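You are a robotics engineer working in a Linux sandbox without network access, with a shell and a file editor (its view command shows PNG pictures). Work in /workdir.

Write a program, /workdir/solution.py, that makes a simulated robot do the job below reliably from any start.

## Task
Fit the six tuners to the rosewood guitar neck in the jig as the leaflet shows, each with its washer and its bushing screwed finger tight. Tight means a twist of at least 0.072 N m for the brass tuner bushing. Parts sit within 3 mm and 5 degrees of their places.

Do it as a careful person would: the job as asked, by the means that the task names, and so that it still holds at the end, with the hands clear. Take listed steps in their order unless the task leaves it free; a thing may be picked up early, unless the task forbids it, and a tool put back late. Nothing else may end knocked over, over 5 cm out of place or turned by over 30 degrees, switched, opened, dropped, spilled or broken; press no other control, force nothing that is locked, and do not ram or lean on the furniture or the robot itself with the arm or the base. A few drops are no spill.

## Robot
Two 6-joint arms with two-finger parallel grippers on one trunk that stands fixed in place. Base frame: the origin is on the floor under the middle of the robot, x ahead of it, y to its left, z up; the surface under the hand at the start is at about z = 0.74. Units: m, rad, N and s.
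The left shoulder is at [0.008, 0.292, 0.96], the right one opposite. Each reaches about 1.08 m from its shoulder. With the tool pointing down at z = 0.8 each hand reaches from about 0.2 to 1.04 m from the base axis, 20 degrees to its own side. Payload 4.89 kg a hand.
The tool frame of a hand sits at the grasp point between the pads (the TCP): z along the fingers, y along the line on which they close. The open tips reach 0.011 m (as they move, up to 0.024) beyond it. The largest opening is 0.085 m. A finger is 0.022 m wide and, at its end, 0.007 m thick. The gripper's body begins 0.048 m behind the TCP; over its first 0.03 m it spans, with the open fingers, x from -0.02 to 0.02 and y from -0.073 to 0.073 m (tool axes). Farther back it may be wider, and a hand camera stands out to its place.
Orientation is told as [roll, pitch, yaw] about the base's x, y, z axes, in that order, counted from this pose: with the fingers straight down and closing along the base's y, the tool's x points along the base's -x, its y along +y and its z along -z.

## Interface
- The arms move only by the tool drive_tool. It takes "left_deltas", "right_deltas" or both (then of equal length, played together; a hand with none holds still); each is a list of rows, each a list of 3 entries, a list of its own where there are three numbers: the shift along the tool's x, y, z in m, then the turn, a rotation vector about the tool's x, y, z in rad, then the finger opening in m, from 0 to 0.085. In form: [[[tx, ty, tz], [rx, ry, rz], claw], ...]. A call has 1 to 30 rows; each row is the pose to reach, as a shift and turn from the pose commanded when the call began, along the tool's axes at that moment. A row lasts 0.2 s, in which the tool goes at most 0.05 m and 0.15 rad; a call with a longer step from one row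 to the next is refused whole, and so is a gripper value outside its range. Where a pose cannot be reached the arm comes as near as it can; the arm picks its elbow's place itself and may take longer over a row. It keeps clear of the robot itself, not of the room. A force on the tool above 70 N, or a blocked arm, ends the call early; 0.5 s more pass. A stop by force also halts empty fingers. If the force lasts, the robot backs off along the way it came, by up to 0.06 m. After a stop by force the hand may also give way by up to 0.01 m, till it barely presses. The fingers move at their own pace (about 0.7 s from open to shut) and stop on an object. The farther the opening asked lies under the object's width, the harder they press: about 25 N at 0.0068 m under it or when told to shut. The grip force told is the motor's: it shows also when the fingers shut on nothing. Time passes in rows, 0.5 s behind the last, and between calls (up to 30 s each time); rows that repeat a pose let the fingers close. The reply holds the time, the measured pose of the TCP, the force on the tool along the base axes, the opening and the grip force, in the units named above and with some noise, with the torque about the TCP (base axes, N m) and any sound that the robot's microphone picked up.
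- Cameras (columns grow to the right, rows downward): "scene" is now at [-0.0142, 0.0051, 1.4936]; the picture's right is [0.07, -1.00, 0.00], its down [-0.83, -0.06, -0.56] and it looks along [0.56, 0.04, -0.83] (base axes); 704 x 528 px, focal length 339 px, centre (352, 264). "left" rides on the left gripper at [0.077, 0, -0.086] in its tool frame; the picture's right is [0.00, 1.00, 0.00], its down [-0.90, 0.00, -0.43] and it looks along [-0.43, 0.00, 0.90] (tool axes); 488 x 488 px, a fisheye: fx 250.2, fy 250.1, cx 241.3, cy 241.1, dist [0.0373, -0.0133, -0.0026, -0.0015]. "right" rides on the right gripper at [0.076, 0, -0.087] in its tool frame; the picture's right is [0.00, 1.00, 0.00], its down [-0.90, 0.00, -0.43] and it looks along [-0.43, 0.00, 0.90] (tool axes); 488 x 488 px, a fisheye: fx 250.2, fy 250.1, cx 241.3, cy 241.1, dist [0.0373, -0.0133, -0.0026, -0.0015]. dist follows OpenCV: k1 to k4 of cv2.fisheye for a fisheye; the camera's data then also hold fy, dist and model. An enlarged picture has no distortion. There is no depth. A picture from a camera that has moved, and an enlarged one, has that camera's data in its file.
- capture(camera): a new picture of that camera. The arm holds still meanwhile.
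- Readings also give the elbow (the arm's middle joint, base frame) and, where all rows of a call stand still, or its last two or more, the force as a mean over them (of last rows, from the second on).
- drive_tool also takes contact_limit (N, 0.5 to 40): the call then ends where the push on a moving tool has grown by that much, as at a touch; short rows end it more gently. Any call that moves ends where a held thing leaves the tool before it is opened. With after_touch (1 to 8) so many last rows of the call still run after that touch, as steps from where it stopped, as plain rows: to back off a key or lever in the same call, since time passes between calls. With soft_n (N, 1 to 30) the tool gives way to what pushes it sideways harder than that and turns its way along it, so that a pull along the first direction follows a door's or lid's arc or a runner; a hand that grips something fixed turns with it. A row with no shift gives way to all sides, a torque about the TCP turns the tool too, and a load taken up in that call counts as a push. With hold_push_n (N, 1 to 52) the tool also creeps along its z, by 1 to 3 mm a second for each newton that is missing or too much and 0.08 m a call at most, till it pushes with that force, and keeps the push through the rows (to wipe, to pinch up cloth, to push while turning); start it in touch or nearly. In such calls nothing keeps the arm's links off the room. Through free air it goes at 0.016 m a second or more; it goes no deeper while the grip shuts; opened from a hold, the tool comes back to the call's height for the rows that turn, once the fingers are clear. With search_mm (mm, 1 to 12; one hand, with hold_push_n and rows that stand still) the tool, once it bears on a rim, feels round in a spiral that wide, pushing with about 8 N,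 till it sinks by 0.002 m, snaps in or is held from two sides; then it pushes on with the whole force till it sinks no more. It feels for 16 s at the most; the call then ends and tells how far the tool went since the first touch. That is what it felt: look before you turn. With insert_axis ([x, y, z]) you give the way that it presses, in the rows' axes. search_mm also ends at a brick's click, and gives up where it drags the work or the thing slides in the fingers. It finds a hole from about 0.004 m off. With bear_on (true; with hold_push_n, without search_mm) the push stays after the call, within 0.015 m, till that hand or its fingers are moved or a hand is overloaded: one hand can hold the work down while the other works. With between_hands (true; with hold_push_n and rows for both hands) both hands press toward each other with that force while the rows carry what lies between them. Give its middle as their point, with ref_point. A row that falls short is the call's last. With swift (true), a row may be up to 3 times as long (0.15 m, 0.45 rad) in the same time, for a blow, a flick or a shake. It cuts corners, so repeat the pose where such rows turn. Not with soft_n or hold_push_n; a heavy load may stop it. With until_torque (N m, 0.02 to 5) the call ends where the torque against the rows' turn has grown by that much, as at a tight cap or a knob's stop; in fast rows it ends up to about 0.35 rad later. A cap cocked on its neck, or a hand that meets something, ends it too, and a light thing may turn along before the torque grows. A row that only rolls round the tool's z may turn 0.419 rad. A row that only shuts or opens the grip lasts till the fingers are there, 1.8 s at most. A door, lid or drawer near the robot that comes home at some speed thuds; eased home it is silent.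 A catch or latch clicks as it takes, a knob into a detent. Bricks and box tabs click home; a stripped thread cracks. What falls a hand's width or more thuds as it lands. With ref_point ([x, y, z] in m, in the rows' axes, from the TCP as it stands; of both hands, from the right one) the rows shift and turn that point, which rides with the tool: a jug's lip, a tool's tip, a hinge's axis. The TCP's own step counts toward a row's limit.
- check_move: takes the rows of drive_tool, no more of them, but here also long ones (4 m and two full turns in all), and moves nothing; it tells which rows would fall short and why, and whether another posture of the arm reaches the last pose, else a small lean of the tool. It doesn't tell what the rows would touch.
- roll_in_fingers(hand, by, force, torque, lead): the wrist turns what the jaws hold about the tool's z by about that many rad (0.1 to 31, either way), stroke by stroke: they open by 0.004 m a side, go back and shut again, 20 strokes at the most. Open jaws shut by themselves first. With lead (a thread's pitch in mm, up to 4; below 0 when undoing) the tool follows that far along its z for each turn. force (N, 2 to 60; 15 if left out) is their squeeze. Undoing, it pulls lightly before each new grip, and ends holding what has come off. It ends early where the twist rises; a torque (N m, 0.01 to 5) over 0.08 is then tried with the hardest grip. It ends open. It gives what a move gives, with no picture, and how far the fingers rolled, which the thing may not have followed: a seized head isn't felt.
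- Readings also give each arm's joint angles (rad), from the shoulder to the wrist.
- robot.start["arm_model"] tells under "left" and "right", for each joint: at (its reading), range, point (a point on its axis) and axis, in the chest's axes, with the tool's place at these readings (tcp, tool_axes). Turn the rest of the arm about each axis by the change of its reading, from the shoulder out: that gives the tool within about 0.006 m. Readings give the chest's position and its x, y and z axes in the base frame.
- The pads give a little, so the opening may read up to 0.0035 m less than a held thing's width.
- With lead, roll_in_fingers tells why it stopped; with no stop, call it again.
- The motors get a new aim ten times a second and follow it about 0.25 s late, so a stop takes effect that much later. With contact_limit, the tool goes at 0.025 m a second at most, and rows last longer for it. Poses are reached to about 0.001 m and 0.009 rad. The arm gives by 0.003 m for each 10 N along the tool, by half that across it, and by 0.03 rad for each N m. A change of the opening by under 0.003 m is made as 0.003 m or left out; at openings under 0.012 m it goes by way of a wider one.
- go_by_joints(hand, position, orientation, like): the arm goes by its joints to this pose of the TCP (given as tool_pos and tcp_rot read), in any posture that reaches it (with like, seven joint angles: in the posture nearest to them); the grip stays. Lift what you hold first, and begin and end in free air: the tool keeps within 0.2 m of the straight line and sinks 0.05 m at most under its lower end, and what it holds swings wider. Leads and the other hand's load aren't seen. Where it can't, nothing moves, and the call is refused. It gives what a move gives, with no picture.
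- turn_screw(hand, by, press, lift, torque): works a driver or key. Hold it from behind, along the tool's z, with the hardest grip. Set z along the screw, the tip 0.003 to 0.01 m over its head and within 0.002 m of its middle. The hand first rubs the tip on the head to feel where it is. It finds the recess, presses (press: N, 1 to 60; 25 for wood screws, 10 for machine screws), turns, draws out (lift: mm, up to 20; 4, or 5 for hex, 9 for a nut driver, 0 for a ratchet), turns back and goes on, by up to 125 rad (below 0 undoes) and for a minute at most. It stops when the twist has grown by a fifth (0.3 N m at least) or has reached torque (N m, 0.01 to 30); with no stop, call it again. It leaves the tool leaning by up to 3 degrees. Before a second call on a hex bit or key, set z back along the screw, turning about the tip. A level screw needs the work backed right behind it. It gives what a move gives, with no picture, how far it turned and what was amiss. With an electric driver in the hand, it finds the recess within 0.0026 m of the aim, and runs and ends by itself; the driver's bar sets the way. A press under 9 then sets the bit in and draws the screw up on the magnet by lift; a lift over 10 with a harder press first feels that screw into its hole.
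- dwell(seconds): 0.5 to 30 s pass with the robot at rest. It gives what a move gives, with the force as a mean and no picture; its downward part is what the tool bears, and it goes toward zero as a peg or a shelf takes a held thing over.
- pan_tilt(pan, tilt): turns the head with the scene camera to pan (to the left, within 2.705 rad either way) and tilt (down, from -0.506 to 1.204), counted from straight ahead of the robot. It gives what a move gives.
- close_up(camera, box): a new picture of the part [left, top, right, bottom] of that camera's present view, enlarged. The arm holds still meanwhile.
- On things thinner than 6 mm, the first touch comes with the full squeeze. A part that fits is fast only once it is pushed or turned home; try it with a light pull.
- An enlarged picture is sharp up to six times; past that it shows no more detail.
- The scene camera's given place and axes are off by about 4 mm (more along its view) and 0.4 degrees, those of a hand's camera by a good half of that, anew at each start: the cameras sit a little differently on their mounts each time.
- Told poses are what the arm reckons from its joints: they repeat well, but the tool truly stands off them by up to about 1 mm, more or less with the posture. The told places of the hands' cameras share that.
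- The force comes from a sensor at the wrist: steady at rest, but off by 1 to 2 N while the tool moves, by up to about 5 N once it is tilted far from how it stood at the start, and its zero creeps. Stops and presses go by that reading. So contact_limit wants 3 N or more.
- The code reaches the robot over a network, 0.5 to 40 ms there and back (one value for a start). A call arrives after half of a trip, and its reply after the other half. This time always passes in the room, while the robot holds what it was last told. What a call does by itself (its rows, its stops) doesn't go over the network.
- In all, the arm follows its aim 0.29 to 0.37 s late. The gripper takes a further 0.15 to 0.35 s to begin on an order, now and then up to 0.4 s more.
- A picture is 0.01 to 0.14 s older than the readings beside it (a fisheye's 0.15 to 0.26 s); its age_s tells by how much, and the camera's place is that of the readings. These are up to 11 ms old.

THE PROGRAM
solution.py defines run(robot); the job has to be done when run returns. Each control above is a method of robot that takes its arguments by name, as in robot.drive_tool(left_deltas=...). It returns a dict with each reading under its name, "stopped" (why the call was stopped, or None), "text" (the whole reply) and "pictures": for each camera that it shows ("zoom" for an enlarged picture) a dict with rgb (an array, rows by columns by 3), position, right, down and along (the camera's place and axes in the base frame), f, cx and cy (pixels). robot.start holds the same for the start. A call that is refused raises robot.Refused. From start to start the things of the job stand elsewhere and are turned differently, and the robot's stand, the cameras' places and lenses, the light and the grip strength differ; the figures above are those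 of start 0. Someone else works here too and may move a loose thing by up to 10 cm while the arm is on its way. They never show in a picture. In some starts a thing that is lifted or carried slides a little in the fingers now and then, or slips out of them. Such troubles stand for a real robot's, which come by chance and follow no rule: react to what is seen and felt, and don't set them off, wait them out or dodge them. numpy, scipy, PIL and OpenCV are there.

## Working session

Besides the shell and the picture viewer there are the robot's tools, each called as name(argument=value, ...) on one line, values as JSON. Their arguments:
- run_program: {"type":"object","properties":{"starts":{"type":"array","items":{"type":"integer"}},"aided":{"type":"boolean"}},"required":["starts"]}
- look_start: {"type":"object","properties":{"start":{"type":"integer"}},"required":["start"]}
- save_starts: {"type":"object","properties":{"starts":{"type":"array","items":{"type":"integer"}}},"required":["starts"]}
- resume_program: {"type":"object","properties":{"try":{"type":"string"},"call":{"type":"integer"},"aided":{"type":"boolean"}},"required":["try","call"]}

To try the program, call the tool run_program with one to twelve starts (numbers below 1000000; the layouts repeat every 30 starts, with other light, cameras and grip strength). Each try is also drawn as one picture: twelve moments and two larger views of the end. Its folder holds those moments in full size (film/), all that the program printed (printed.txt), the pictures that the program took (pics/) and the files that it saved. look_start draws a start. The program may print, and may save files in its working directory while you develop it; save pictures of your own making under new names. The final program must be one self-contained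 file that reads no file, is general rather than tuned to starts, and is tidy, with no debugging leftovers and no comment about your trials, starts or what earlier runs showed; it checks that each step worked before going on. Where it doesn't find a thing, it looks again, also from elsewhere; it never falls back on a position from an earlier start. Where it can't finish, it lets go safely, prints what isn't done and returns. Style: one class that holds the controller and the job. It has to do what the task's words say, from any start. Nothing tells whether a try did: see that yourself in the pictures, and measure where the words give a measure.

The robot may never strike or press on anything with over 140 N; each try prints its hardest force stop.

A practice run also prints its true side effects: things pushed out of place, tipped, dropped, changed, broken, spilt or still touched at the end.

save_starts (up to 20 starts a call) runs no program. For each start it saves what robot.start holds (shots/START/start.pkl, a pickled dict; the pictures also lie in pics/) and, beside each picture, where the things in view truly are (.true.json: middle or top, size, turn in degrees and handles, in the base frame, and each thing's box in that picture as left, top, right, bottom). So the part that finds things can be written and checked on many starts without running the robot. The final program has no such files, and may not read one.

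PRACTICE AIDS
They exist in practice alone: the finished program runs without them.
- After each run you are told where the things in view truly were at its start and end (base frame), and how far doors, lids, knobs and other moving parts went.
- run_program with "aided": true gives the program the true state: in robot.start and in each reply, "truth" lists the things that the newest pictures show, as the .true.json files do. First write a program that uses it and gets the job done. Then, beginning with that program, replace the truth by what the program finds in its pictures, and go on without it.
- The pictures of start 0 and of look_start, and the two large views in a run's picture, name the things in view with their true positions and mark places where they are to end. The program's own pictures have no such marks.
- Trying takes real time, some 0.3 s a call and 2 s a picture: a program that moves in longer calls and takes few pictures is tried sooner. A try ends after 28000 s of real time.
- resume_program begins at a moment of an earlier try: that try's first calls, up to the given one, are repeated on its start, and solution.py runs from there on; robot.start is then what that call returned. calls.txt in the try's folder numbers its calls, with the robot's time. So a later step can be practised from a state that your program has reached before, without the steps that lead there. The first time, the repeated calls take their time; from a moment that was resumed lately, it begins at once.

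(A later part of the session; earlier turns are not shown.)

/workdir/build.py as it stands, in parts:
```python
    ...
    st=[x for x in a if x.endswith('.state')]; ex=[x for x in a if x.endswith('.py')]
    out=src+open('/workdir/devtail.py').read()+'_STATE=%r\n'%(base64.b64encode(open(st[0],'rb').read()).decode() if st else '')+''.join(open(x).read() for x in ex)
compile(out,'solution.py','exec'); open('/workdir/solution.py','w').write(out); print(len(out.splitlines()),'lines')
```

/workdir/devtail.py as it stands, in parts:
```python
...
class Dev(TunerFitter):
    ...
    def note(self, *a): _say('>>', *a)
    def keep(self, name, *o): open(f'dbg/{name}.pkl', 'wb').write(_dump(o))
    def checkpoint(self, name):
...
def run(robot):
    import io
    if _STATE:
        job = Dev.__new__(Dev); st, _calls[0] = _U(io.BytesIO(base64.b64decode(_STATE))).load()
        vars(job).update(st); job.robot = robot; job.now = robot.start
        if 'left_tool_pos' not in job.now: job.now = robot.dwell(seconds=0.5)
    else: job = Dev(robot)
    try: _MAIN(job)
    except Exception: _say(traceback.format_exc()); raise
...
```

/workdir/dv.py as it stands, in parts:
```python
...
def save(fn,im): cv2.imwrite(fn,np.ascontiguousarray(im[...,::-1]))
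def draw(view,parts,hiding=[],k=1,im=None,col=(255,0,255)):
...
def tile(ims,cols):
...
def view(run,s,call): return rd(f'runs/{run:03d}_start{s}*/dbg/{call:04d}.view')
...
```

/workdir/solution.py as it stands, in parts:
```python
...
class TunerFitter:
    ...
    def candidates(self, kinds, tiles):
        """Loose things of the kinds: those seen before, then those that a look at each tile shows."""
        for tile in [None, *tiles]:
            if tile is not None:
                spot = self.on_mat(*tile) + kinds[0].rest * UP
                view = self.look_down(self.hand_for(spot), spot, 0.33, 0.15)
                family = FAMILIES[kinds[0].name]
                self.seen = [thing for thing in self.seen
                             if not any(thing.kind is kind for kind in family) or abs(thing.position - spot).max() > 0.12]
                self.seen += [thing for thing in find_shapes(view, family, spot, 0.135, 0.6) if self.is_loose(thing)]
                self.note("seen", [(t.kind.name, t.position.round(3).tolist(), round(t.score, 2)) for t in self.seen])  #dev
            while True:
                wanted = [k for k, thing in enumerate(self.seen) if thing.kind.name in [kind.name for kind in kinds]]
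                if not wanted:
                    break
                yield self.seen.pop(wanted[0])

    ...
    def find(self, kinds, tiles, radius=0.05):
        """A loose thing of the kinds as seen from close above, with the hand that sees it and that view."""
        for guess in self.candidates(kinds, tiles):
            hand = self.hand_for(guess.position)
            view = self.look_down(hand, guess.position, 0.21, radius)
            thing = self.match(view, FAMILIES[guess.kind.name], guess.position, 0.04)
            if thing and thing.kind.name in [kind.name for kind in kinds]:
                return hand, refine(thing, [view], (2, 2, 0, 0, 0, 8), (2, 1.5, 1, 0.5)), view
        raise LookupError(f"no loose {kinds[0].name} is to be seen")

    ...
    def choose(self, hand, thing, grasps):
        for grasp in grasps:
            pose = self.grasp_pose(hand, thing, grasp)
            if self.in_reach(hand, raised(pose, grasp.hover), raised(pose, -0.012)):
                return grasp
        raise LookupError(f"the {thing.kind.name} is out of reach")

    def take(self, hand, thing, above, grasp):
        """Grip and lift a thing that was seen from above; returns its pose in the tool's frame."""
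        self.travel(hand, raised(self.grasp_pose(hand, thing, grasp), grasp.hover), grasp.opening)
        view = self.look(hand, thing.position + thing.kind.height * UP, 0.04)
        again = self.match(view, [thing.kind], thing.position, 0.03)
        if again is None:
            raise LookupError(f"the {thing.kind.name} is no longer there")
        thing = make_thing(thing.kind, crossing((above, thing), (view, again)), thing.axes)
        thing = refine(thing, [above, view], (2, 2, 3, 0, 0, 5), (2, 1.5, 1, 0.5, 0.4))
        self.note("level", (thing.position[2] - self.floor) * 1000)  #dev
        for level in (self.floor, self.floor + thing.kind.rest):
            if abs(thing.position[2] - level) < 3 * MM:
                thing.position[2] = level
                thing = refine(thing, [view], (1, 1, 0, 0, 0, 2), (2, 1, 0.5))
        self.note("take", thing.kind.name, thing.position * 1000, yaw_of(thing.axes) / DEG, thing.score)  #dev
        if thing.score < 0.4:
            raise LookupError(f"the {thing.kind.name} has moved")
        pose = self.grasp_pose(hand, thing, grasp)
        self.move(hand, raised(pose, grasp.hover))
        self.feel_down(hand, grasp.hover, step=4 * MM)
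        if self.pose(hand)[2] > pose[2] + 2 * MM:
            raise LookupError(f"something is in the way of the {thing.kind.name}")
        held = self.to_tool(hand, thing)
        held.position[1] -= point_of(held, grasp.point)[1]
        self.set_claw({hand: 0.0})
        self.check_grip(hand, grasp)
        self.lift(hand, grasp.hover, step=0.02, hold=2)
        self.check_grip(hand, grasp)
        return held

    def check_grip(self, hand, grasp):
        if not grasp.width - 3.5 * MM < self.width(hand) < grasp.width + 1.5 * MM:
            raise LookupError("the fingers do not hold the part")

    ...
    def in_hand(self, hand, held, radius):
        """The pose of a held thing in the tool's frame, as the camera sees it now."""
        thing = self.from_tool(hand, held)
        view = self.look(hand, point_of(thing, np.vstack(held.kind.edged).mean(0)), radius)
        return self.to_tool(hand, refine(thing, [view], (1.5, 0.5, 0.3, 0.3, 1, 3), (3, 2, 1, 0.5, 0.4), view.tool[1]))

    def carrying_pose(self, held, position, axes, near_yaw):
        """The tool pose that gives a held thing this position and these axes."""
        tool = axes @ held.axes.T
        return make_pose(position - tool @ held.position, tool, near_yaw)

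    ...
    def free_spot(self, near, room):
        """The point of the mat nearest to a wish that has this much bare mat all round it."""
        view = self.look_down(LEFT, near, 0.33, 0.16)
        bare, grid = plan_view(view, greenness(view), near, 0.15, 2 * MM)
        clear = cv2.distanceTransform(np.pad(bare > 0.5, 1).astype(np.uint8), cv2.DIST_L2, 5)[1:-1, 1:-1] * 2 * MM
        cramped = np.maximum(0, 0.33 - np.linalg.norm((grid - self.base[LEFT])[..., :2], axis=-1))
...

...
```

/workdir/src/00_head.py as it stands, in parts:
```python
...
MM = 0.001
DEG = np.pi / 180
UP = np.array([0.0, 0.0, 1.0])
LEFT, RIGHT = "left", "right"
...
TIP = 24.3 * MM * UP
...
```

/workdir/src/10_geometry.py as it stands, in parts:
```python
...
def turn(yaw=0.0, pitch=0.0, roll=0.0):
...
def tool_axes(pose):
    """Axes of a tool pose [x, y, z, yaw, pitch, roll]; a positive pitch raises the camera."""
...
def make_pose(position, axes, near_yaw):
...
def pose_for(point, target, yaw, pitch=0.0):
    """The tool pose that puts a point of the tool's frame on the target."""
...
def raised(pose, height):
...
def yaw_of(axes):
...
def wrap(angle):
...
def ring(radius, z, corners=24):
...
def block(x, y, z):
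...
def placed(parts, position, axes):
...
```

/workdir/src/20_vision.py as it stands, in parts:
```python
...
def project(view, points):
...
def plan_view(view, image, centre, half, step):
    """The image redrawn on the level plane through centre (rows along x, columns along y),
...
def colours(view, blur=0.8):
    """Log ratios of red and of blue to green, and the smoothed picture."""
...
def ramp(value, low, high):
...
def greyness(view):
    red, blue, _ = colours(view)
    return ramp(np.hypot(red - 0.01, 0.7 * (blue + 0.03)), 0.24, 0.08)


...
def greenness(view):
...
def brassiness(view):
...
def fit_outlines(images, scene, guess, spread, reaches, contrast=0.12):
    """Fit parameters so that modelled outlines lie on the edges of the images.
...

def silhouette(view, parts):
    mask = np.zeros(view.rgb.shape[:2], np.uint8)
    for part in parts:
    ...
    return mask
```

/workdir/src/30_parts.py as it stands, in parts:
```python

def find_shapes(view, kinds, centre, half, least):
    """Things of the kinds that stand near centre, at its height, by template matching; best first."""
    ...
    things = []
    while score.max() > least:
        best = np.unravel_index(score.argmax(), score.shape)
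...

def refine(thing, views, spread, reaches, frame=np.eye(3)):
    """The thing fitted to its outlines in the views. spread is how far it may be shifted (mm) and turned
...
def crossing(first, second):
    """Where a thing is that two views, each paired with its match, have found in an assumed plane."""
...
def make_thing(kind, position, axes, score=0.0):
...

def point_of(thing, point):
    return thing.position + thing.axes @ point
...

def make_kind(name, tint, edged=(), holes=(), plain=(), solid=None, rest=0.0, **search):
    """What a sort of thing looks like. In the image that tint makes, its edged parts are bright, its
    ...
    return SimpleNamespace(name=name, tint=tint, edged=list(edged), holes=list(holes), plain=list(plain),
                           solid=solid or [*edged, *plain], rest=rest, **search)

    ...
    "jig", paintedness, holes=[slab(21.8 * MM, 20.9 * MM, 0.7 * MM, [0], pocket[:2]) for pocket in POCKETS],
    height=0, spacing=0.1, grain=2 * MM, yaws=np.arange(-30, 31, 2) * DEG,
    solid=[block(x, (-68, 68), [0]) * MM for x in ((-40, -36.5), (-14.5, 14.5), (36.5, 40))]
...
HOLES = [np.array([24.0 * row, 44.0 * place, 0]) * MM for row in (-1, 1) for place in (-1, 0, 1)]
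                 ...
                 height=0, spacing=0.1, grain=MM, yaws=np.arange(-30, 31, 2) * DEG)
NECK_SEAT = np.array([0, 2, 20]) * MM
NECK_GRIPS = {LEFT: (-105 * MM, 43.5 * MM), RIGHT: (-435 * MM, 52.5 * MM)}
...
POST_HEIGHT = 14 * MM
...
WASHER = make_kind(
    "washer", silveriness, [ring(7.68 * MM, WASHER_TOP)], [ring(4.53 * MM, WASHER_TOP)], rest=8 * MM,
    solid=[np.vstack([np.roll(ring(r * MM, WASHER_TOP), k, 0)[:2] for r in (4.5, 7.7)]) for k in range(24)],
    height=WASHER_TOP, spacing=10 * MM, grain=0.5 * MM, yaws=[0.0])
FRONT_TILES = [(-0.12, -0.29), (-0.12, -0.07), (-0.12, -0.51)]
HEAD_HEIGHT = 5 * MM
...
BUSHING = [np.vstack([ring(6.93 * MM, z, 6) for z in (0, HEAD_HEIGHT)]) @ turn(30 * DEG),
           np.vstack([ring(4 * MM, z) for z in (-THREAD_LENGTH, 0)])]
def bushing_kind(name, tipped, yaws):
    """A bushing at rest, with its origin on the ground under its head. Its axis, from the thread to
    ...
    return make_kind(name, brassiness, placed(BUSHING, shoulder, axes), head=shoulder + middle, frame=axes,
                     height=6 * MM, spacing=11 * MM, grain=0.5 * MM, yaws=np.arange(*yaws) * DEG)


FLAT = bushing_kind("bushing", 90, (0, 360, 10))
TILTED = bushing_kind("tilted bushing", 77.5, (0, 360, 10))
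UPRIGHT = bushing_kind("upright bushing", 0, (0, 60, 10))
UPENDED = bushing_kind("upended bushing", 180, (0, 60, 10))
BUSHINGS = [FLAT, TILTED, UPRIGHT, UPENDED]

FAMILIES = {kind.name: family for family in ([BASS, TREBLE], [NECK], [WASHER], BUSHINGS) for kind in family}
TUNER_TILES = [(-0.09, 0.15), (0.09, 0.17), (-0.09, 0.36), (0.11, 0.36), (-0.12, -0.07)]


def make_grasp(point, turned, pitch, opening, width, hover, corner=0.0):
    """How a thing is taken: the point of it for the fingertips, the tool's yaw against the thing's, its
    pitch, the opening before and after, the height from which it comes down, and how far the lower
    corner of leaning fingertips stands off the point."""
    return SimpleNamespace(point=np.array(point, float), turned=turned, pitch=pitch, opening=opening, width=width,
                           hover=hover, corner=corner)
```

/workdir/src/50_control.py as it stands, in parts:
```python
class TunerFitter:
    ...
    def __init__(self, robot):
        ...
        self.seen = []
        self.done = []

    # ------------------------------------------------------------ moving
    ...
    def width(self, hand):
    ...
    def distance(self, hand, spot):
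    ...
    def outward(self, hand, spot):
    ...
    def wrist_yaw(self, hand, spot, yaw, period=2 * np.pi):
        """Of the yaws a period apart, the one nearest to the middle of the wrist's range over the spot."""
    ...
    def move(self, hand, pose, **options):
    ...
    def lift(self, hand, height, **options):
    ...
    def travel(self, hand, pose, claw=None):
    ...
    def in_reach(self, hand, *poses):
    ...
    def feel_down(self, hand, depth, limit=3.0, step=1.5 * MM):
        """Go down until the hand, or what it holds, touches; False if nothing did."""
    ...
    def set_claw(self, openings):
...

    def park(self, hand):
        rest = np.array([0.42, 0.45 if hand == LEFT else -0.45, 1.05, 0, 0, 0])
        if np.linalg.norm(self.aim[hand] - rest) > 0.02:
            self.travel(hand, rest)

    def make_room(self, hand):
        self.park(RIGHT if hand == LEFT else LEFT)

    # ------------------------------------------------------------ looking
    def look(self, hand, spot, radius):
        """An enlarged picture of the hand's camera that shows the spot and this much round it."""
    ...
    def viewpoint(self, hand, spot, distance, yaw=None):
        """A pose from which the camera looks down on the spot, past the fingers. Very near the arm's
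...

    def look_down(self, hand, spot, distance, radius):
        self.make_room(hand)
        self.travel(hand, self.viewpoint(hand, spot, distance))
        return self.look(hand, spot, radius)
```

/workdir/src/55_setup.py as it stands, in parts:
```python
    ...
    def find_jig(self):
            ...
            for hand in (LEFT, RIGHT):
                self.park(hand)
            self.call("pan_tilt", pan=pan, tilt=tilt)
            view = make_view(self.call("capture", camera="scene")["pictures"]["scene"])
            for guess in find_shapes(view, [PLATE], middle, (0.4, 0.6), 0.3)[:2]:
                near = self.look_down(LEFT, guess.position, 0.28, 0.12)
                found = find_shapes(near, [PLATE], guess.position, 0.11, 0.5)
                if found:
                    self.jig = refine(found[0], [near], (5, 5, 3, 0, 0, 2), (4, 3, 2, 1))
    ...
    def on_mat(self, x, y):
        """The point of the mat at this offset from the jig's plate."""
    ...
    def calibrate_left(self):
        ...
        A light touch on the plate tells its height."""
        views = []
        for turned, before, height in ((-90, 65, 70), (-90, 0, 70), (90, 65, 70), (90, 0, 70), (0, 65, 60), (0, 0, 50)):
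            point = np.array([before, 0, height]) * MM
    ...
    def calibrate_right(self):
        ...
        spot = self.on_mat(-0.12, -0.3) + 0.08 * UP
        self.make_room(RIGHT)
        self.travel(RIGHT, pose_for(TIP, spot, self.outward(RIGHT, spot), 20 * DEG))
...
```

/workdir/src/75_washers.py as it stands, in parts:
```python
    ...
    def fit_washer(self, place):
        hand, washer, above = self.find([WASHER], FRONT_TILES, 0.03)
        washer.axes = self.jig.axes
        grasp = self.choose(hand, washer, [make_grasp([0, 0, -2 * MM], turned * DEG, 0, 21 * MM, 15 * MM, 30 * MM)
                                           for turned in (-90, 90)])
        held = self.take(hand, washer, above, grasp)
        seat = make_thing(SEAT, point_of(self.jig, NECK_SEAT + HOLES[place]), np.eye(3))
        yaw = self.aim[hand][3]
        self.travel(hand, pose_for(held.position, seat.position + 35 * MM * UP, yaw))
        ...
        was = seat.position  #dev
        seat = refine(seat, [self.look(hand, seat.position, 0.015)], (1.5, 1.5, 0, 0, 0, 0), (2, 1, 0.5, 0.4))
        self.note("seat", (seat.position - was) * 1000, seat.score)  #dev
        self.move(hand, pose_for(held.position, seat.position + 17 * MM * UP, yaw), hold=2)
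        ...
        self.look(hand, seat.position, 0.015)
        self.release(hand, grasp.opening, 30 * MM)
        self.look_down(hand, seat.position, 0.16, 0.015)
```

```bash
cd /workdir && for s in 4 8 20; do grep -B2 -m1 Traceback runs/017_start$s/trace.txt | head -2 | cut -c1-420; done; grep '>> [tpX]' runs/017_start17/trace.txt | cut -c1-400
```

```text
>> tile 49 [('bushing', [250.0, 23.0, 749.0], 0.62), ('bushing', [261.0, 27.0, 749.0], 0.39)]
50 75.6 drive_tool  l [  276.5  -321.8   985.2 -1267.      8.      2. ] w12.0 g0.1 F[-0.7, -0.1, -0.1] M[-0.01, -0.09, 0.01] | left hand out of reach, approached as far as the arm can: row 10 (row 10: the arm would meet the other arm; short by 0.023 m and 0.017 rad)
>> tile 49 [('bushing', [282.0, 142.0, 749.0], 0.68), ('bushing', [237.0, 125.0, 749.0], 0.51), ('bushing', [277.0, 132.0, 749.0], 0.37), ('bushing', [237.0, 114.0, 749.0], 0.36)]
50 75.6 drive_tool  l [  283.3  -301.5   982.  -1253.     82.      0. ] w11.5 g0.1 F[0.4, 0.1, 0.1] M[-0.03, 0.04, 0.01] | left hand out of reach, approached as far as the arm can: row 10 (row 10: the arm would meet the other arm; short by 0.012 m and 0.017 rad)
>> tile 41 [('bushing', [255.0, 222.0, 749.0], 0.54), ('bushing', [249.0, 178.0, 749.0], 0.43), ('bushing', [249.0, 232.0, 749.0], 0.4), ('bushing', [235.0, 182.0, 749.0], 0.32)]
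42 69.0 drive_tool  l [  283.3  -298.9   989.1 -1248.     85.      4. ] w12.0 g0.1 F[-0.4, -0.2, -0.4] M[0.04, -0.06, -0.01] | left hand out of reach, approached as far as the arm can: row 10 (row 10: the arm would meet the other arm; short by 0.014 m and 0.017 rad)
>> tile 47 [('upright bushing', [349.0, -132.0, 749.0], 0.6)]
>> tile 49 [('bushing', [389.0, 96.0, 749.0], 0.73), ('bushing', [398.0, 103.0, 749.0], 0.42), ('upright bushing', [353.0, 200.0, 749.0], 0.38), ('upright bushing', [313.0, 146.0, 749.0], 0.35), ('tilted bushing', [360.0, 191.0, 749.0], 0.34)]
>> tile 51 [('bushing', [378.0, -290.0, 749.0], 0.77), ('bushing', [329.0, -237.0, 749.0], 0.51), ('bushing', [387.0, -284.0, 749.0], 0.42), ('bushing', [337.0, -244.0, 749.0], 0.36)]
>> pair 54 59 0.3493477513296327 -0.13246230384266172 0.7491
>> pair 63 68 0.3887622369782788 0.09603767953755513 0.7491
>> pair 72 77 0.3977622369782787 0.10253767953755513 0.7491
>> pair 81 86 0.35326223697827874 0.19953767953755513 0.7491
>> pair 90 95 0.31326223697827876 0.14603767953755514 0.7491
>> pair 99 104 0.36026223697827875 0.19103767953755513 0.7491
>> pair 108 113 0.37793326568098673 -0.29046228722287853 0.7491
```

```bash
cd /workdir && cat > t.py <<'E'
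from dv import *
ims=[];tn=[]
for a,b,p in [(54,59,(.349,-.132)),(63,68,(.389,.096)),(81,86,(.355,.197)),(90,95,(.313,.146)),(108,113,(.378,-.29))]:
    for c in (a,b):
        v=view(17,17,c); u=project(v,np.array([*p,.753])).astype(int); u=np.clip(u,90,398)
        cr=lambda im: im[u[1]-90:u[1]+90,u[0]-90:u[0]+90]
        ims.append(cr(v.rgb)); tn.append(cr(brassiness(v)))
a=tile(ims[:5]+tn[:5]+ims[5:]+tn[5:],5)
b=tile([cv2.resize(x,(300,300),interpolation=cv2.INTER_AREA) for f in (lambda v:v.rgb,brassiness) for x in [f(view(17,s,c)) for s,c in ((4,49),(20,41),(17,49))]],3)
save('v/a.png',np.vstack([a,b]))
E
python3 t.py
```

```text
(no output)
```

View /workdir/v/a.png

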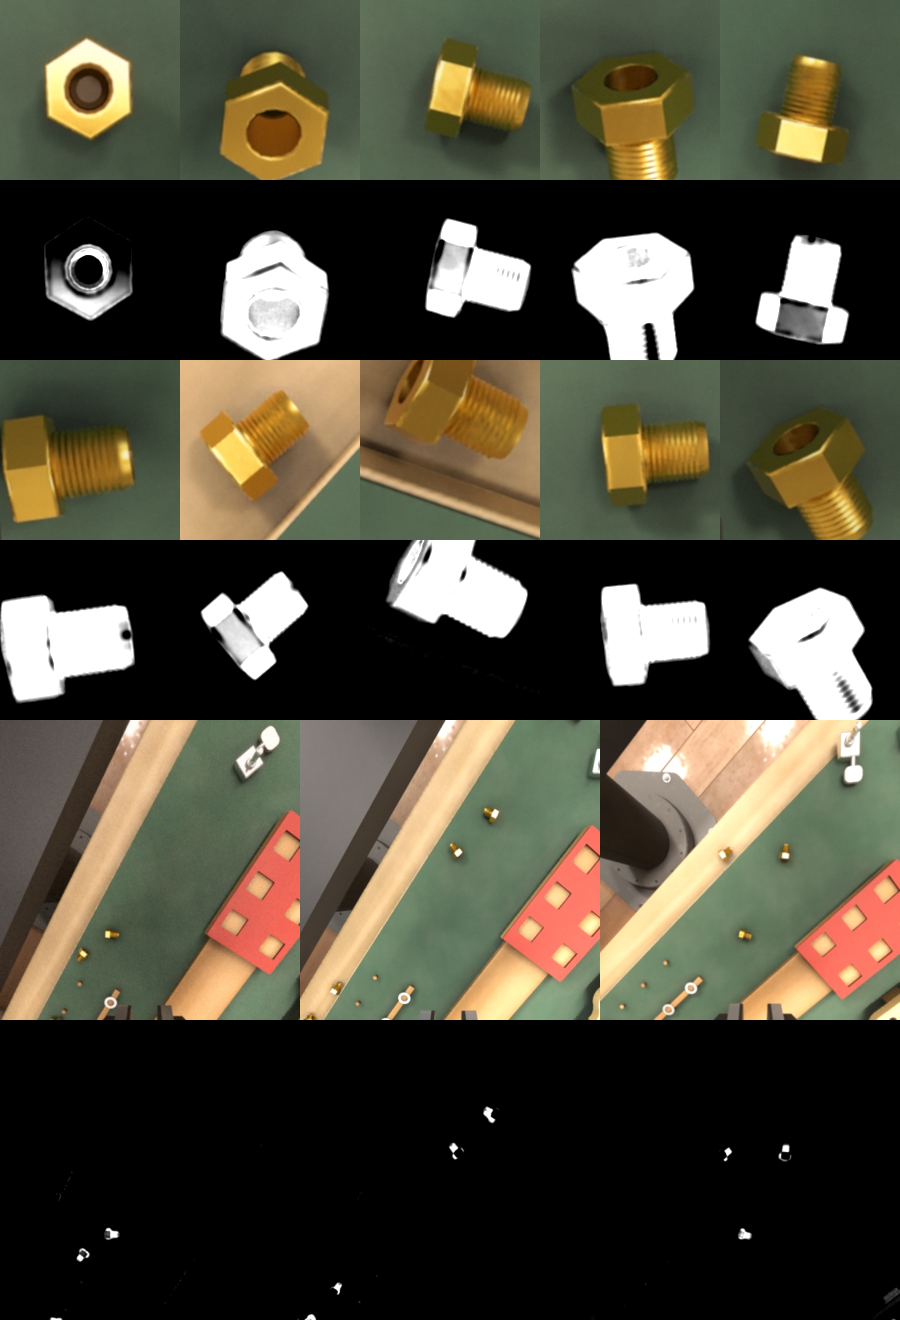

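```bash
cd /workdir && python3 - <<'E'
p='src/20_vision.py'; s=open(p).read()
s=s.replace('''    red, blue, _ = colours(view)
    return ramp(blue + 0.5 * np.maximum(red, 0), -0.35, -0.75) * ramp(red, 0.75, 0.55)
''','''    """Deep yellow, with the glaring faces that adjoin it."""
    red, blue, rgb = colours(view)
    brass = ramp(blue + 0.5 * np.maximum(red, 0), -0.35, -0.75) * ramp(red, 0.75, 0.55)
    both = np.minimum(brass + ramp(rgb[..., 1], 215, 250) * ramp(red, 0.2, 0.1), 1)
    patches = cv2.connectedComponents((both > 0.3).astype(np.uint8))[1]
    share = np.bincount(patches.ravel(), brass.ravel()) / np.bincount(patches.ravel())
    return np.where(share[patches] > 0.15, both, brass)
''')
open(p,'w').write(s)
E
cat > t.py <<'E'
from dv import *
ims=[]
for a,b,p,yaw in [(63,68,(.389,.096),0),(81,86,(.355,.197),0),(108,113,(.378,-.29),0)]:
    vs=[view(17,17,c) for c in (a,b)]
    t=find_shapes(vs[0],[FLAT],np.array([*p,.7491]),0.02,0.2)[0]
    def parts(x):
        B=[np.vstack([ring(x[4],z,6) for z in (0,x[5])])@turn(30*DEG),np.vstack([ring(x[6],z) for z in (-x[7],0)])]
        return placed(B,x[:3],turn(x[3],x[8]))
    x,sh=fit_outlines([brassiness(v) for v in vs],lambda x:[(v,parts(x),v.hand) for v in vs],[*(t.position+t.axes@[-.0025,0,.006]),yaw_of(t.axes),.007,.005,.004,.009,90*DEG],[.002,.002,.001,.1,.001,.001,.001,.001,.1],np.array([2,1.5,1,.5,.4,.4])*MM)
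    print(t.score,x*1000,np.round(sh,2))
    for v in vs:
        u=np.clip(project(v,x[:3]).astype(int),110,378); ims.append(cv2.resize(draw(v,parts(x))[u[1]-110:u[1]+110,u[0]-110:u[0]+110],None,fx=1.5,fy=1.5))
save('v/a.png',tile(ims,3))
E
python3 t.py
```

```text
0.8564454317092896 [  390.9136    97.527    754.8836 -2590.5909     6.9705     4.9099     3.9632     9.136   1542.6313] [0.94 1.  ]
0.8658950328826904 [ 358.0733  193.7051  755.1227 -852.583     6.9776    5.3162    3.8926    9.1645 1582.1972] [0.93 0.98]
0.913861095905304 [  379.6546  -289.5521   755.122  -2609.2601     6.959      5.0595     3.9337     9.2877  1617.8877] [0.96 0.94]
```

```bash
cd /workdir && python3 - <<'E'
def sub(p,a,b):
    s=open(p).read(); assert a in s,(p,a); open(p,'w').write(s.replace(a,b))
sub('src/50_control.py','''    def park(self, hand):
        rest = np.array([0.42, 0.45 if hand == LEFT else -0.45, 1.05, 0, 0, 0])
        if np.linalg.norm(self.aim[hand] - rest) > 0.02:
            self.travel(hand, rest)

    def make_room(self, hand):
        self.park(RIGHT if hand == LEFT else LEFT)
''','''    def park(self, hand, spot):
        """Put a hand up at its own side, well away from a spot."""
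        rests = [np.array([x, 0.44 if hand == LEFT else -0.44, 1.08, 0, 0, 0]) for x in (0.38, 0.7)]
        rests.sort(key=lambda rest: np.linalg.norm(rest - self.aim[hand]))
        rest = max(rests, key=lambda rest: min(np.linalg.norm((rest[:3] - spot)[:2]), 0.42))
        if np.linalg.norm(self.aim[hand] - rest) > 0.02:
            self.travel(hand, rest)

    def make_room(self, hand, spot):
        self.park(RIGHT if hand == LEFT else LEFT, spot)
''')
sub('src/50_control.py','''    def look_down(self, hand, spot, distance, radius):
        self.make_room(hand)
        self.travel(hand, self.viewpoint(hand, spot, distance))
        return self.look(hand, spot, radius)
''','''    def look_down(self, spot, distance, radius):
        """A picture from above, by the left hand unless the spot lies far over on the other side."""
        far = self.distance(LEFT, spot) > max(min(self.distance(RIGHT, spot) + 0.36, 0.84), self.distance(RIGHT, spot))
        for hand in (RIGHT, LEFT) if far else (LEFT, RIGHT):
            self.make_room(hand, spot)
            pose = self.viewpoint(hand, spot, distance)
            if self.in_reach(hand, pose):
                self.travel(hand, pose)
                return self.look(hand, spot, radius)
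        raise LookupError("no camera gets over the spot")
''')
sub('src/55_setup.py','self.park(hand)','self.park(hand, middle + [0.4, 0, 0])')
sub('src/55_setup.py','self.look_down(LEFT, guess','self.look_down(guess')
sub('src/55_setup.py','self.make_room(RIGHT)','self.make_room(RIGHT, spot)')
sub('src/55_setup.py','        views = []\n        for turned, before','        self.make_room(LEFT, self.jig.position)\n        views = []\n        for turned, before')
sub('src/30_parts.py','''def make_grasp(point, turned, pitch, opening, width, hover, corner=0.0):
    """How a thing is taken: the point of it for the fingertips, the tool's yaw against the thing's, its
    pitch, the opening before and after, the height from which it comes down, and how far the lower
    corner of leaning fingertips stands off the point."""
    return SimpleNamespace(point=np.array(point, float), turned=turned, pitch=pitch, opening=opening, width=width,
                           hover=hover, corner=corner)
''','''def make_grasp(point, turned, pitch, opening, width, hover=30 * MM, at=TIP):
    """How a thing is taken: a point of it and where that is to lie at the tool, the tool's yaw against
    the thing's, its pitch, the opening before and after, and the height from which it comes down."""
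    return SimpleNamespace(point=np.array(point, float), turned=turned, pitch=pitch, opening=opening, width=width,
                           hover=hover, at=at)


def pad_corner(pitch, height):
    """The point between the pads that lies in the lower corner of leaning fingers, so high above it."""
    inset = height / (np.cos(pitch) + abs(np.sin(pitch)))
    return TIP + [np.sign(pitch) * (inset - 11 * MM), 0, -inset]


def grid_points(xs, ys, zs):
    """Points (in mm) on both fingers: across them, out from their middle plane and back from their tips."""
    return block(xs, [side * y for y in ys for side in (-1, 1)], -np.array(zs)) * MM + TIP


FINGER_POINTS = grid_points(range(-12, 13, 2), range(8, 19, 2), (0, 5, 10, 15))
LINK_POINTS = np.vstack([grid_points((-13, 0, 13), (18, 28), (24, 34)), grid_points((-19, 0, 19), (25, 48), (44, 58))])
''')
sub('src/30_parts.py','height=6 * MM, spacing=11 * MM','height=6 * MM, spacing=13 * MM, least=0.3')
sub('src/30_parts.py','rest=0.0, **search):','rest=0.0, least=0.55, **search):')
sub('src/30_parts.py','rest=rest, **search)','rest=rest, least=least, **search)')
sub('src/30_parts.py','NECK_SEAT = np.array([0, 2, 20]) * MM','NECK_SEAT = np.array([0, 2, 20.6]) * MM')
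sub('src/20_vision.py','''def silhouette(view, parts):''','''def find_circles(view, centre, radii, half):
    """The middle of level, concentric edges of these radii near centre, be they bright or dark."""
    step = 0.05 * MM
    light = np.sqrt(colours(view, 0.6)[2])
    plan, grid = plan_view(view, light, centre, half + max(radii) + step, step)
    slopes = np.gradient(cv2.GaussianBlur(plan, (0, 0), 1.5), axis=(0, 1))
    votes, margin = 0, int(max(radii) / step)
    for way in ring(1, 0, 48)[:, :2]:
        along = np.linalg.norm(way[0] * slopes[0] + way[1] * slopes[1], axis=-1)
        across = np.linalg.norm(way[1] * slopes[0] - way[0] * slopes[1], axis=-1)
        edge = np.sqrt(np.maximum(along - across, 0))
        votes = votes + sum(np.roll(edge, -np.round(way * radius / step).astype(int), (0, 1)) for radius in radii)
    votes = cv2.GaussianBlur(votes, (0, 0), 1.5)[margin:-margin, margin:-margin]
    return grid[margin:-margin, margin:-margin][np.unravel_index(votes.argmax(), votes.shape)]


def silhouette(view, parts):''')
E
cat > src/60_handling.py <<'E'

    # ------------------------------------------------------------ finding, taking and putting

    def candidates(self, kinds, tiles):
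        """Loose things of the kinds: those seen before, then those that a look at each tile shows."""
        family = FAMILIES[kinds[0].name]
        for tile in [None, *tiles]:
            if tile is not None:
                spot = self.on_mat(*tile) + kinds[0].rest * UP
                view = self.look_down(spot, 0.33, 0.15)
                self.seen = [thing for thing in self.seen
                             if not is_among(thing, family) or abs(thing.position - spot).max() > 0.12]
                self.seen += [thing for thing in find_shapes(view, family, spot, 0.135) if self.is_loose(thing)]
                self.note("seen", [(t.kind.name, t.position.round(3).tolist(), round(float(t.score), 2)) for t in self.seen])  #dev
            while any(is_among(thing, kinds) for thing in self.seen):
                yield self.seen.pop([is_among(thing, kinds) for thing in self.seen].index(True))

    def is_loose(self, thing):
        x, y, _ = (thing.position - self.jig.position) @ self.jig.axes
        return (abs(x) > 0.045 or abs(y) > 0.075) and all(
            np.linalg.norm(thing.position - other.position) > 8 * MM for other in self.seen)

    def match(self, view, kinds, spot, half):
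        return min(find_shapes(view, kinds, spot, half), default=None,
                   key=lambda thing: np.linalg.norm(thing.position - spot) - 0.1 * thing.score)

    def find(self, kinds, tiles, radius):
        """A loose thing of the kinds as seen from close above, and that view."""
        for guess in self.candidates(kinds, tiles):
            view = self.look_down(guess.position, 0.2, radius)
            thing = self.match(view, FAMILIES[guess.kind.name], guess.position, 0.03)
            if thing and is_among(thing, kinds):
                return refine(thing, [view], (2, 2, 0, 0, 0, 8), (2, 1.5, 1, 0.5)), view
        raise LookupError(f"no loose {kinds[0].name} is to be seen")

    def pinpoint(self, hand, thing, above, kinds):
        """Which of the kinds a thing is, and its place, from a slanted view and the one from above."""
        view = self.look(hand, thing.position + thing.kind.height * UP, 0.035)
        fits = []
        for kind in kinds:
            again = self.match(view, [kind], thing.position, 0.02)
            if again:
                guess = make_thing(kind, crossing((above, thing), (view, again)), thing.axes)
                fits.append(refine(guess, [above, view], (2, 2, 3, 0, 0, 5), (2, 1.5, 1, 0.5, 0.4)))
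        self.note("fits", [(t.kind.name, round((t.position[2] - self.floor) * 1000, 1), round(float(t.score), 2)) for t in fits])  #dev
        best = max(fits, key=lambda fit: fit.score, default=None)
        if best is None or best.score < 0.3:
            raise LookupError(f"the {thing.kind.name} has moved")
        for level in (self.floor, self.floor + best.kind.rest):
            if 0 < abs(best.position[2] - level) < 3 * MM:
                best.position[2] = level
                best = refine(best, [view], (1, 1, 0, 0, 0, 2), (2, 1, 0.5))
        return best

    def grasp_pose(self, hand, thing, grasp):
        spot = point_of(thing, grasp.point)
        return pose_for(grasp.at, spot, self.wrist_yaw(hand, spot, yaw_of(thing.axes) + grasp.turned), grasp.pitch)

    def can_take(self, hand, thing, grasp):
        pose = self.grasp_pose(hand, thing, grasp)
        return self.in_reach(hand, raised(pose, grasp.hover), raised(pose, -0.012))

    def choose(self, thing, grasps):
        """The first hand, and the first of the grasps that grasps(hand) gives, that reach the thing."""
        for hand in (LEFT, RIGHT):
            self.make_room(hand, thing.position)
            for grasp in grasps(hand):
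                if self.can_take(hand, thing, grasp):
                    return hand, grasp
        raise LookupError(f"the {thing.kind.name} is out of reach")

    def hover(self, hand, thing, grasp):
        self.travel(hand, raised(self.grasp_pose(hand, thing, grasp), grasp.hover), grasp.opening)

    def take(self, hand, thing, grasp):
        """Come down on a thing, grip it and lift it; returns its pose in the tool's frame."""
        pose = self.grasp_pose(hand, thing, grasp)
        self.move(hand, raised(pose, grasp.hover))
        if self.feel_down(hand, grasp.hover, step=4 * MM):
            if self.pose(hand)[2] > pose[2] + 2.5 * MM:
                raise LookupError(f"something is in the way of the {thing.kind.name}")
            self.lift(hand, MM)
        held = self.to_tool(hand, thing)
        held.position[1] -= point_of(held, grasp.point)[1]
        self.set_claw({hand: 0.0})
        self.check_grip(hand, grasp)
        self.lift(hand, grasp.hover, step=0.02, hold=2)
        self.check_grip(hand, grasp)
        return held

    def check_grip(self, hand, grasp):
        if not grasp.width - 3.5 * MM < self.width(hand) < grasp.width + 2.5 * MM:
            raise LookupError("the fingers do not hold the part")

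    def to_tool(self, hand, thing):
        pose = self.pose(hand)
        axes = tool_axes(pose)
        return make_thing(thing.kind, (thing.position - pose[:3]) @ axes, axes.T @ thing.axes, thing.score)

    def from_tool(self, hand, held):
        pose = self.pose(hand)
        axes = tool_axes(pose)
        return make_thing(held.kind, pose[:3] + axes @ held.position, axes @ held.axes, held.score)

    def in_hand(self, hand, held, radius, spread=(1.5, 0.5, 0.3, 0.3, 1, 3)):
        """The pose of a held thing in the tool's frame, as the camera sees it now."""
        thing = self.from_tool(hand, held)
        view = self.look(hand, point_of(thing, np.vstack(held.kind.edged).mean(0)), radius)
        return self.to_tool(hand, refine(thing, [view], spread, (3, 2, 1, 0.5, 0.4), view.tool[1]))

    def carrying_pose(self, held, position, axes, near_yaw):
        """The tool pose that gives a held thing this position and these axes."""
        tool = axes @ held.axes.T
        return make_pose(position - tool @ held.position, tool, near_yaw)

    def release(self, hand, opening, height):
        self.set_claw({hand: opening})
        self.lift(hand, height, step=0.02)

    def put_down(self, hand, held, grasp, spot, yaw, pitch):
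        """Set a held thing down on a spot with the tool at this yaw and pitch, and remember it there."""
        self.make_room(hand, spot)
        self.travel(hand, pose_for(grasp.at, spot + (grasp.point[2] + 12 * MM) * UP, yaw, pitch))
        self.feel_down(hand, 24 * MM, step=2 * MM)
        self.seen.insert(0, make_thing(held.kind, spot, np.eye(3)))
        self.release(hand, grasp.opening, grasp.hover)

    def free_spot(self, near, room):
        """The point of the mat nearest to a wish that has this much bare mat all round it."""
        view = self.look_down(near, 0.33, 0.16)
        bare, grid = plan_view(view, greenness(view), near, 0.15, 2 * MM)
        clear = cv2.distanceTransform(np.pad(bare > 0.5, 1).astype(np.uint8), cv2.DIST_L2, 5)[1:-1, 1:-1] * 2 * MM
        cramped = np.maximum(0, 0.33 - np.linalg.norm((grid - self.base[LEFT])[..., :2], axis=-1))
        cost = np.linalg.norm(grid - near, axis=-1) + 30 * np.maximum(0, room - clear) + 10 * cramped
        return grid[np.unravel_index(cost.argmin(), cost.shape)]
E
cat > src/80_bushings.py <<'E'

    # ------------------------------------------------------------ the bushings

    def clutter(self, bushing, view):
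        """A plan, in half millimetres, of what stands round a bushing above the ground that it lies on."""
        own = silhouette(view, placed(bushing.kind.solid, bushing.position, bushing.axes)).astype(np.float32)
        plan, grid = plan_view(view, np.dstack([greenness(view), brassiness(view), own]),
                               bushing.position + 4 * MM * UP, 0.04, 0.5 * MM)
        green, brass = plan[..., 0], plan[..., 1]
        others = 1 - cv2.dilate(plan[..., 2], np.ones((9, 9), np.uint8))
        if np.average(green, weights=cv2.dilate(plan[..., 2], np.ones((15, 15), np.uint8)) * others) < 0.5:
            return np.maximum(green, brass) * others, grid
        narrow = cv2.morphologyEx(1 - green, cv2.MORPH_TOPHAT, np.ones((36, 36), np.uint8))
        return np.maximum(narrow, brass) * others, grid

    def bushing_grasps(self, hand, bushing, above):
        """Grasps of a loose bushing, the best first: square on it, clear of its neighbours and the jig."""
        clutter, grid = self.clutter(bushing, above)
        lying = is_among(bushing, LYING)
        rated = []
        for turned in np.arange(0, 360, 15):
            askew = abs((turned + 45) % 90 - 45) if lying else abs(turned % 60 - 30)
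            endwise = lying and (turned + 45) % 180 >= 90
            point = np.array([-4.5 * MM * (endwise or askew > 20 and lying), 0, 6 * MM])
            places = [(0, TIP + np.array([shift, 0, -5]) * MM) for shift in (-9, -7, -5, 0, 5, 7, 9)]
            places += [(pitch * DEG, pad_corner(pitch * DEG, 5.3 * MM)) for pitch in (18, 30, 42)]
            for pitch, at in places:
                grasp = make_grasp(point, turned * DEG, pitch, (19 + askew / 15) * MM, 14 * MM, at=at)
                pose = self.grasp_pose(hand, bushing, grasp)
                if not 0.27 < self.distance(hand, pose[:3] - 0.21 * tool_axes(pose)[:, 2]) < 0.92:
                    continue
                fingers, links = placed([FINGER_POINTS, LINK_POINTS], pose[:3], tool_axes(pose))
                low = fingers[fingers[:, 2] < self.floor + 13 * MM]
                crowded = map_coordinates(clutter, (low - grid[0, 0])[:, :2].T / (0.5 * MM), order=1).mean()
                cost = 150 * crowded + 10 * self.in_jig(np.vstack([fingers, links])).any() + askew / 15 + 0.5 * endwise
                cost += 4 * pitch if pitch else (at[0] / (8 * MM)) ** 4 + 0.1 * abs(at[0] + 5 * MM * (not lying)) / MM
                rated.append((cost + self.setbacks * self.dice.random(), grasp))
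        rated.sort(key=lambda pair: pair[0])
        self.note("grasps", hand, [(round(c, 1), round(g.turned / DEG), round(g.pitch / DEG), round(g.at[0] * 1000)) for c, g in rated[:4]])  #dev
        return [grasp for _, grasp in rated[:15]]

    def in_jig(self, points):
        """Which points lie in the room that the jig, the neck and the tuners take up."""
        x, y, z = ((points - self.jig.position) @ self.jig.axes).T
        return (z < 35 * MM) & (y < 0.09) & (abs(x) < np.where((y > -0.07) & (z > -5 * MM), 62 * MM, 44 * MM))

    def lay_ready(self, bushing, above):
        """Bring a bushing a step nearer to lying on free mat with its head toward the left."""
        hand, grasp = self.choose(bushing, lambda hand: self.bushing_grasps(hand, bushing, above))
        if hand == RIGHT:
            spot = self.free_spot(self.on_mat(-0.11, -0.13), 22 * MM)
        else:
            spot = self.staging_spot()
        self.make_room(hand, bushing.position)
        self.hover(hand, bushing, grasp)
        bushing = self.pinpoint(hand, bushing, above, LYING if is_among(bushing, LYING) else STANDING)
        held = self.take(hand, bushing, grasp)
        yaw, pitch = self.outward(hand, spot), grasp.pitch
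        if hand == LEFT and not pitch:
            if is_among(bushing, LYING):
                yaw = self.wrist_yaw(hand, spot, 90 * DEG + grasp.turned)
            else:
                yaw, pitch = 90 * DEG, 72 * DEG
        self.put_down(hand, held, grasp, spot, yaw, pitch)

    def staging_spot(self):
        if self.staging is None:
            self.staging = self.free_spot(self.on_mat(0, 0.15), 45 * MM)
        return self.staging

    def set_bushing(self, place):
        """Take a lying bushing with the hand leaning, swing it upright and let it down over a post."""
        bushing, above = self.find(BUSHINGS, FRONT_TILES, 0.04)
        if (self.staging is None or np.linalg.norm(bushing.position - self.staging) > 0.025
                or not is_among(bushing, LYING) or abs(wrap(yaw_of(bushing.axes) - 90 * DEG)) > 25 * DEG):
            self.lay_ready(bushing, above)
            return False
        self.travel(LEFT, pose_for(TIP, bushing.position + 30 * MM * UP, 0.0), 19 * MM)
        bushing = self.pinpoint(LEFT, bushing, above, LYING)
        grasp = make_grasp(bushing.kind.head, np.pi, -45 * DEG, 19 * MM, 14 * MM, at=pad_corner(-45 * DEG, 5.5 * MM))
        self.hover(LEFT, bushing, grasp)
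        self.look(LEFT, bushing.position, 0.02)  #dev
        held = self.take(LEFT, bushing, grasp)
        self.look(LEFT, self.from_tool(LEFT, held).position, 0.012)  #dev
        held = make_thing(HELD, point_of(held, held.kind.head), held.axes @ held.kind.frame)
        upright = self.jig.axes @ turn(-90 * DEG)
        top = point_of(self.jig, NECK_SEAT + HOLES[place]) + POST_HEIGHT * UP
        pose = self.carrying_pose(held, top + 25 * MM * UP, upright, 90 * DEG)
        camera = pose[:3] + tool_axes(pose) @ self.mount[LEFT][:3]
        pose[:2] += (top - camera)[:2]
        self.note("pose", pose, held.position, held.axes)  #dev
        self.lift(LEFT, 0.06)
        self.travel(LEFT, pose)
        self.check_grip(LEFT, grasp)
        was = top  #dev
        top = find_circles(self.look(LEFT, top, 0.012), top, [2.2 * MM, 3 * MM], 2.5 * MM)
        self.note("top", (top - was) * 1000)  #dev
        self.look(LEFT, self.from_tool(LEFT, held).position, 0.012)  #dev
        self.keep("held", held.position, held.axes, top)  #dev
        self.stash = (held, top, grasp, upright)  #dev
        self.checkpoint("over")  #dev
E
python3 - <<'E'
import os; os.chdir('/workdir')
def sub(p,a,b):
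    s=open(p).read(); assert a in s,(p,a); open(p,'w').write(s.replace(a,b))
sub('src/30_parts.py','def find_shapes(view, kinds, centre, half, least):','def find_shapes(view, kinds, centre, half):')
sub('src/30_parts.py','while score.max() > least:','while score.max() > kinds[0].least:')
sub('src/30_parts.py','height=0, spacing=0.1, grain=2 * MM,','height=0, least=0.35, spacing=0.1, grain=2 * MM,')
sub('src/30_parts.py','rest=0.0, least=0.55,','rest=0.0, least=0.5,')
sub('src/55_setup.py','(0.4, 0.6), 0.3)','(0.4, 0.6))'); sub('src/55_setup.py','0.11, 0.5)\n                if found:','0.11)\n                if found and found[0].score > 0.5:')
sub('src/30_parts.py','''def point_of(thing, point):''','''def is_among(thing, kinds):
    return any(thing.kind is kind for kind in kinds)


def point_of(thing, point):''')
sub('src/30_parts.py','''FLAT = bushing_kind("bushing", 90, (0, 360, 10))
TILTED = bushing_kind("tilted bushing", 77.5, (0, 360, 10))
UPRIGHT = bushing_kind("upright bushing", 0, (0, 60, 10))
UPENDED = bushing_kind("upended bushing", 180, (0, 60, 10))
BUSHINGS = [FLAT, TILTED, UPRIGHT, UPENDED]
''','''FLAT = bushing_kind("bushing", 90, (0, 360, 10))
TILTED = bushing_kind("tilted bushing", 77.5, (0, 360, 10))
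UPRIGHT = bushing_kind("upright bushing", 0, (0, 60, 10))
UPENDED = bushing_kind("upended bushing", 180, (0, 60, 10))
LYING, STANDING = [FLAT, TILTED], [UPRIGHT, UPENDED]
BUSHINGS = LYING + STANDING
HELD = make_kind("held bushing", brassiness, [BUSHING[0] - HEAD_HEIGHT / 2 * UP])
''')
sub('src/50_control.py','        self.done = []\n','        self.staging = None\n        self.setbacks = 0\n        self.dice = np.random.default_rng(0)\n        self.done = []\n')
sub('src/75_washers.py','''        hand, washer, above = self.find([WASHER], FRONT_TILES, 0.03)
        washer.axes = self.jig.axes
        grasp = self.choose(hand, washer, [make_grasp([0, 0, -2 * MM], turned * DEG, 0, 21 * MM, 15 * MM, 30 * MM)
                                           for turned in (-90, 90)])
        held = self.take(hand, washer, above, grasp)
''','''        washer, above = self.find([WASHER], FRONT_TILES, 0.03)
        washer.axes = self.jig.axes
        hand, grasp = self.choose(washer, lambda _: [make_grasp([0, 0, -2 * MM], turned * DEG, 0, 21 * MM, 14.5 * MM)
                                                     for turned in (-90, 90)])
        self.hover(hand, washer, grasp)
        held = self.take(hand, self.pinpoint(hand, washer, above, [WASHER]), grasp)
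''')
sub('src/75_washers.py','''        self.look(hand, seat.position, 0.015)
        self.release''','''        self.release''')
sub('src/75_washers.py','self.look_down(hand, seat','self.look_down(seat')
sub('devtail.py',"vars(job).update(st);","vars(job).update(staging=None, setbacks=0, dice=np.random.default_rng(0)); vars(job).update(st);")
E
cat > x.py <<'E'
def _MAIN(job):
    job.seen=[]
    for k in range(3):
        job.checkpoint(k)
        if job.set_bushing(0) is not False: break
E
python3 build.py runs/016_start0/dbg/0291.state x.py
```

```text
1206 lines
```

resume_program(try="016_start0", call=291)

```text
start 0: the program crashed; ended at 422 s after 20 calls; force stops 0; side effects: tuner bushing is still touched; picture: runs/018_start0/film.png
truly, at the start (base frame, m): rosewood guitar neck middle [0.614, -0.071, 0.783], turned -90.0 degrees; bass side tuner middle [0.599, 0.339, 0.768], turned -39.0 degrees; tuner washer middle [0.394, -0.05, 0.758], turned -90.0 degrees; bass side tuner middle [0.4, 0.371, 0.768], turned -179.0 degrees; tuner washer middle [0.394, -0.094, 0.758], turned -90.0 degrees; bass side tuner middle [0.408, 0.252, 0.768], turned 21.0 degrees; tuner washer middle [0.394, -0.138, 0.758], turned -90.0 degrees; treble side tuner middle [0.346, 0.239, 0.768], turned -103.0 degrees; tuner washer middle [0.394, -0.182, 0.758], turned -90.0 degrees; treble side tuner middle [0.346, 0.345, 0.768], turned 105.0 degrees; tuner washer middle [0.394, -0.226, 0.758], turned -90.0 degrees; treble side tuner middle [0.347, 0.396, 0.768], turned -92.0 degrees; tuner washer middle [0.394, -0.27, 0.758], turned -90.0 degrees; brass tuner bushing middle [0.394, 0.18, 0.755], turned 171.0 degrees; brass tuner bushing middle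 [0.421, -0.08, 0.755], turned 1.0 degrees; brass tuner bushing middle [0.372, 0.068, 0.755], turned -153.0 degrees
truly, at the end (base frame, m): rosewood guitar neck middle [0.487, -0.071, 0.792], turned -90.0 degrees; bass side tuner middle [0.45, 0.196, 0.792], turned -90.0 degrees; tuner washer middle [0.462, 0.111, 0.799], turned -91.0 degrees; bass side tuner middle [0.45, 0.151, 0.792], turned -89.0 degrees; tuner washer middle [0.462, 0.155, 0.799], turned -91.0 degrees; bass side tuner middle [0.45, 0.108, 0.792], turned -91.0 degrees; tuner washer middle [0.394, -0.138, 0.758], turned -90.0 degrees; treble side tuner middle [0.523, 0.152, 0.792], turned -89.0 degrees; tuner washer middle [0.394, -0.182, 0.758], turned -90.0 degrees; treble side tuner middle [0.523, 0.108, 0.792], turned -89.0 degrees; tuner washer middle [0.394, -0.226, 0.758], turned -90.0 degrees; treble side tuner middle [0.523, 0.196, 0.792], turned -89.0 degrees; tuner washer middle [0.394, -0.27, 0.758], turned -90.0 degrees; brass tuner bushing middle [0.394, 0.18, 0.755], turned 171.0 degrees; brass tuner bushing middle [0.421, -0.081, 0.786], turned -87.0 degrees; brass tuner bushing middle [0.372, 0.068, 0.755], turned -154.0 degrees
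Traceback (most recent call last):
  File "solution.py", line 1198, in run
    try: _MAIN(job)
         ~~~~~^^^^^
  File "solution.py", line 1206, in _MAIN
    if job.set_bushing(0) is not False: break
       ~~~~~~~~~~~~~~~^^^
  File "solution.py", line 1075, in set_bushing
    self.lay_ready(bushing, above)
    ~~~~~~~~~~~~~~^^^^^^^^^^^^^^^^
  File "solution.py", line 1063, in lay_ready
    self.put_down(hand, held, grasp, spot, yaw, pitch)
    ~~~~~~~~~~~~~^^^^^^^^^^^^^^^^^^^^^^^^^^^^^^^^^^^^^
TypeError: TunerFitter.put_down() takes 5 positional arguments but 7 were given
```

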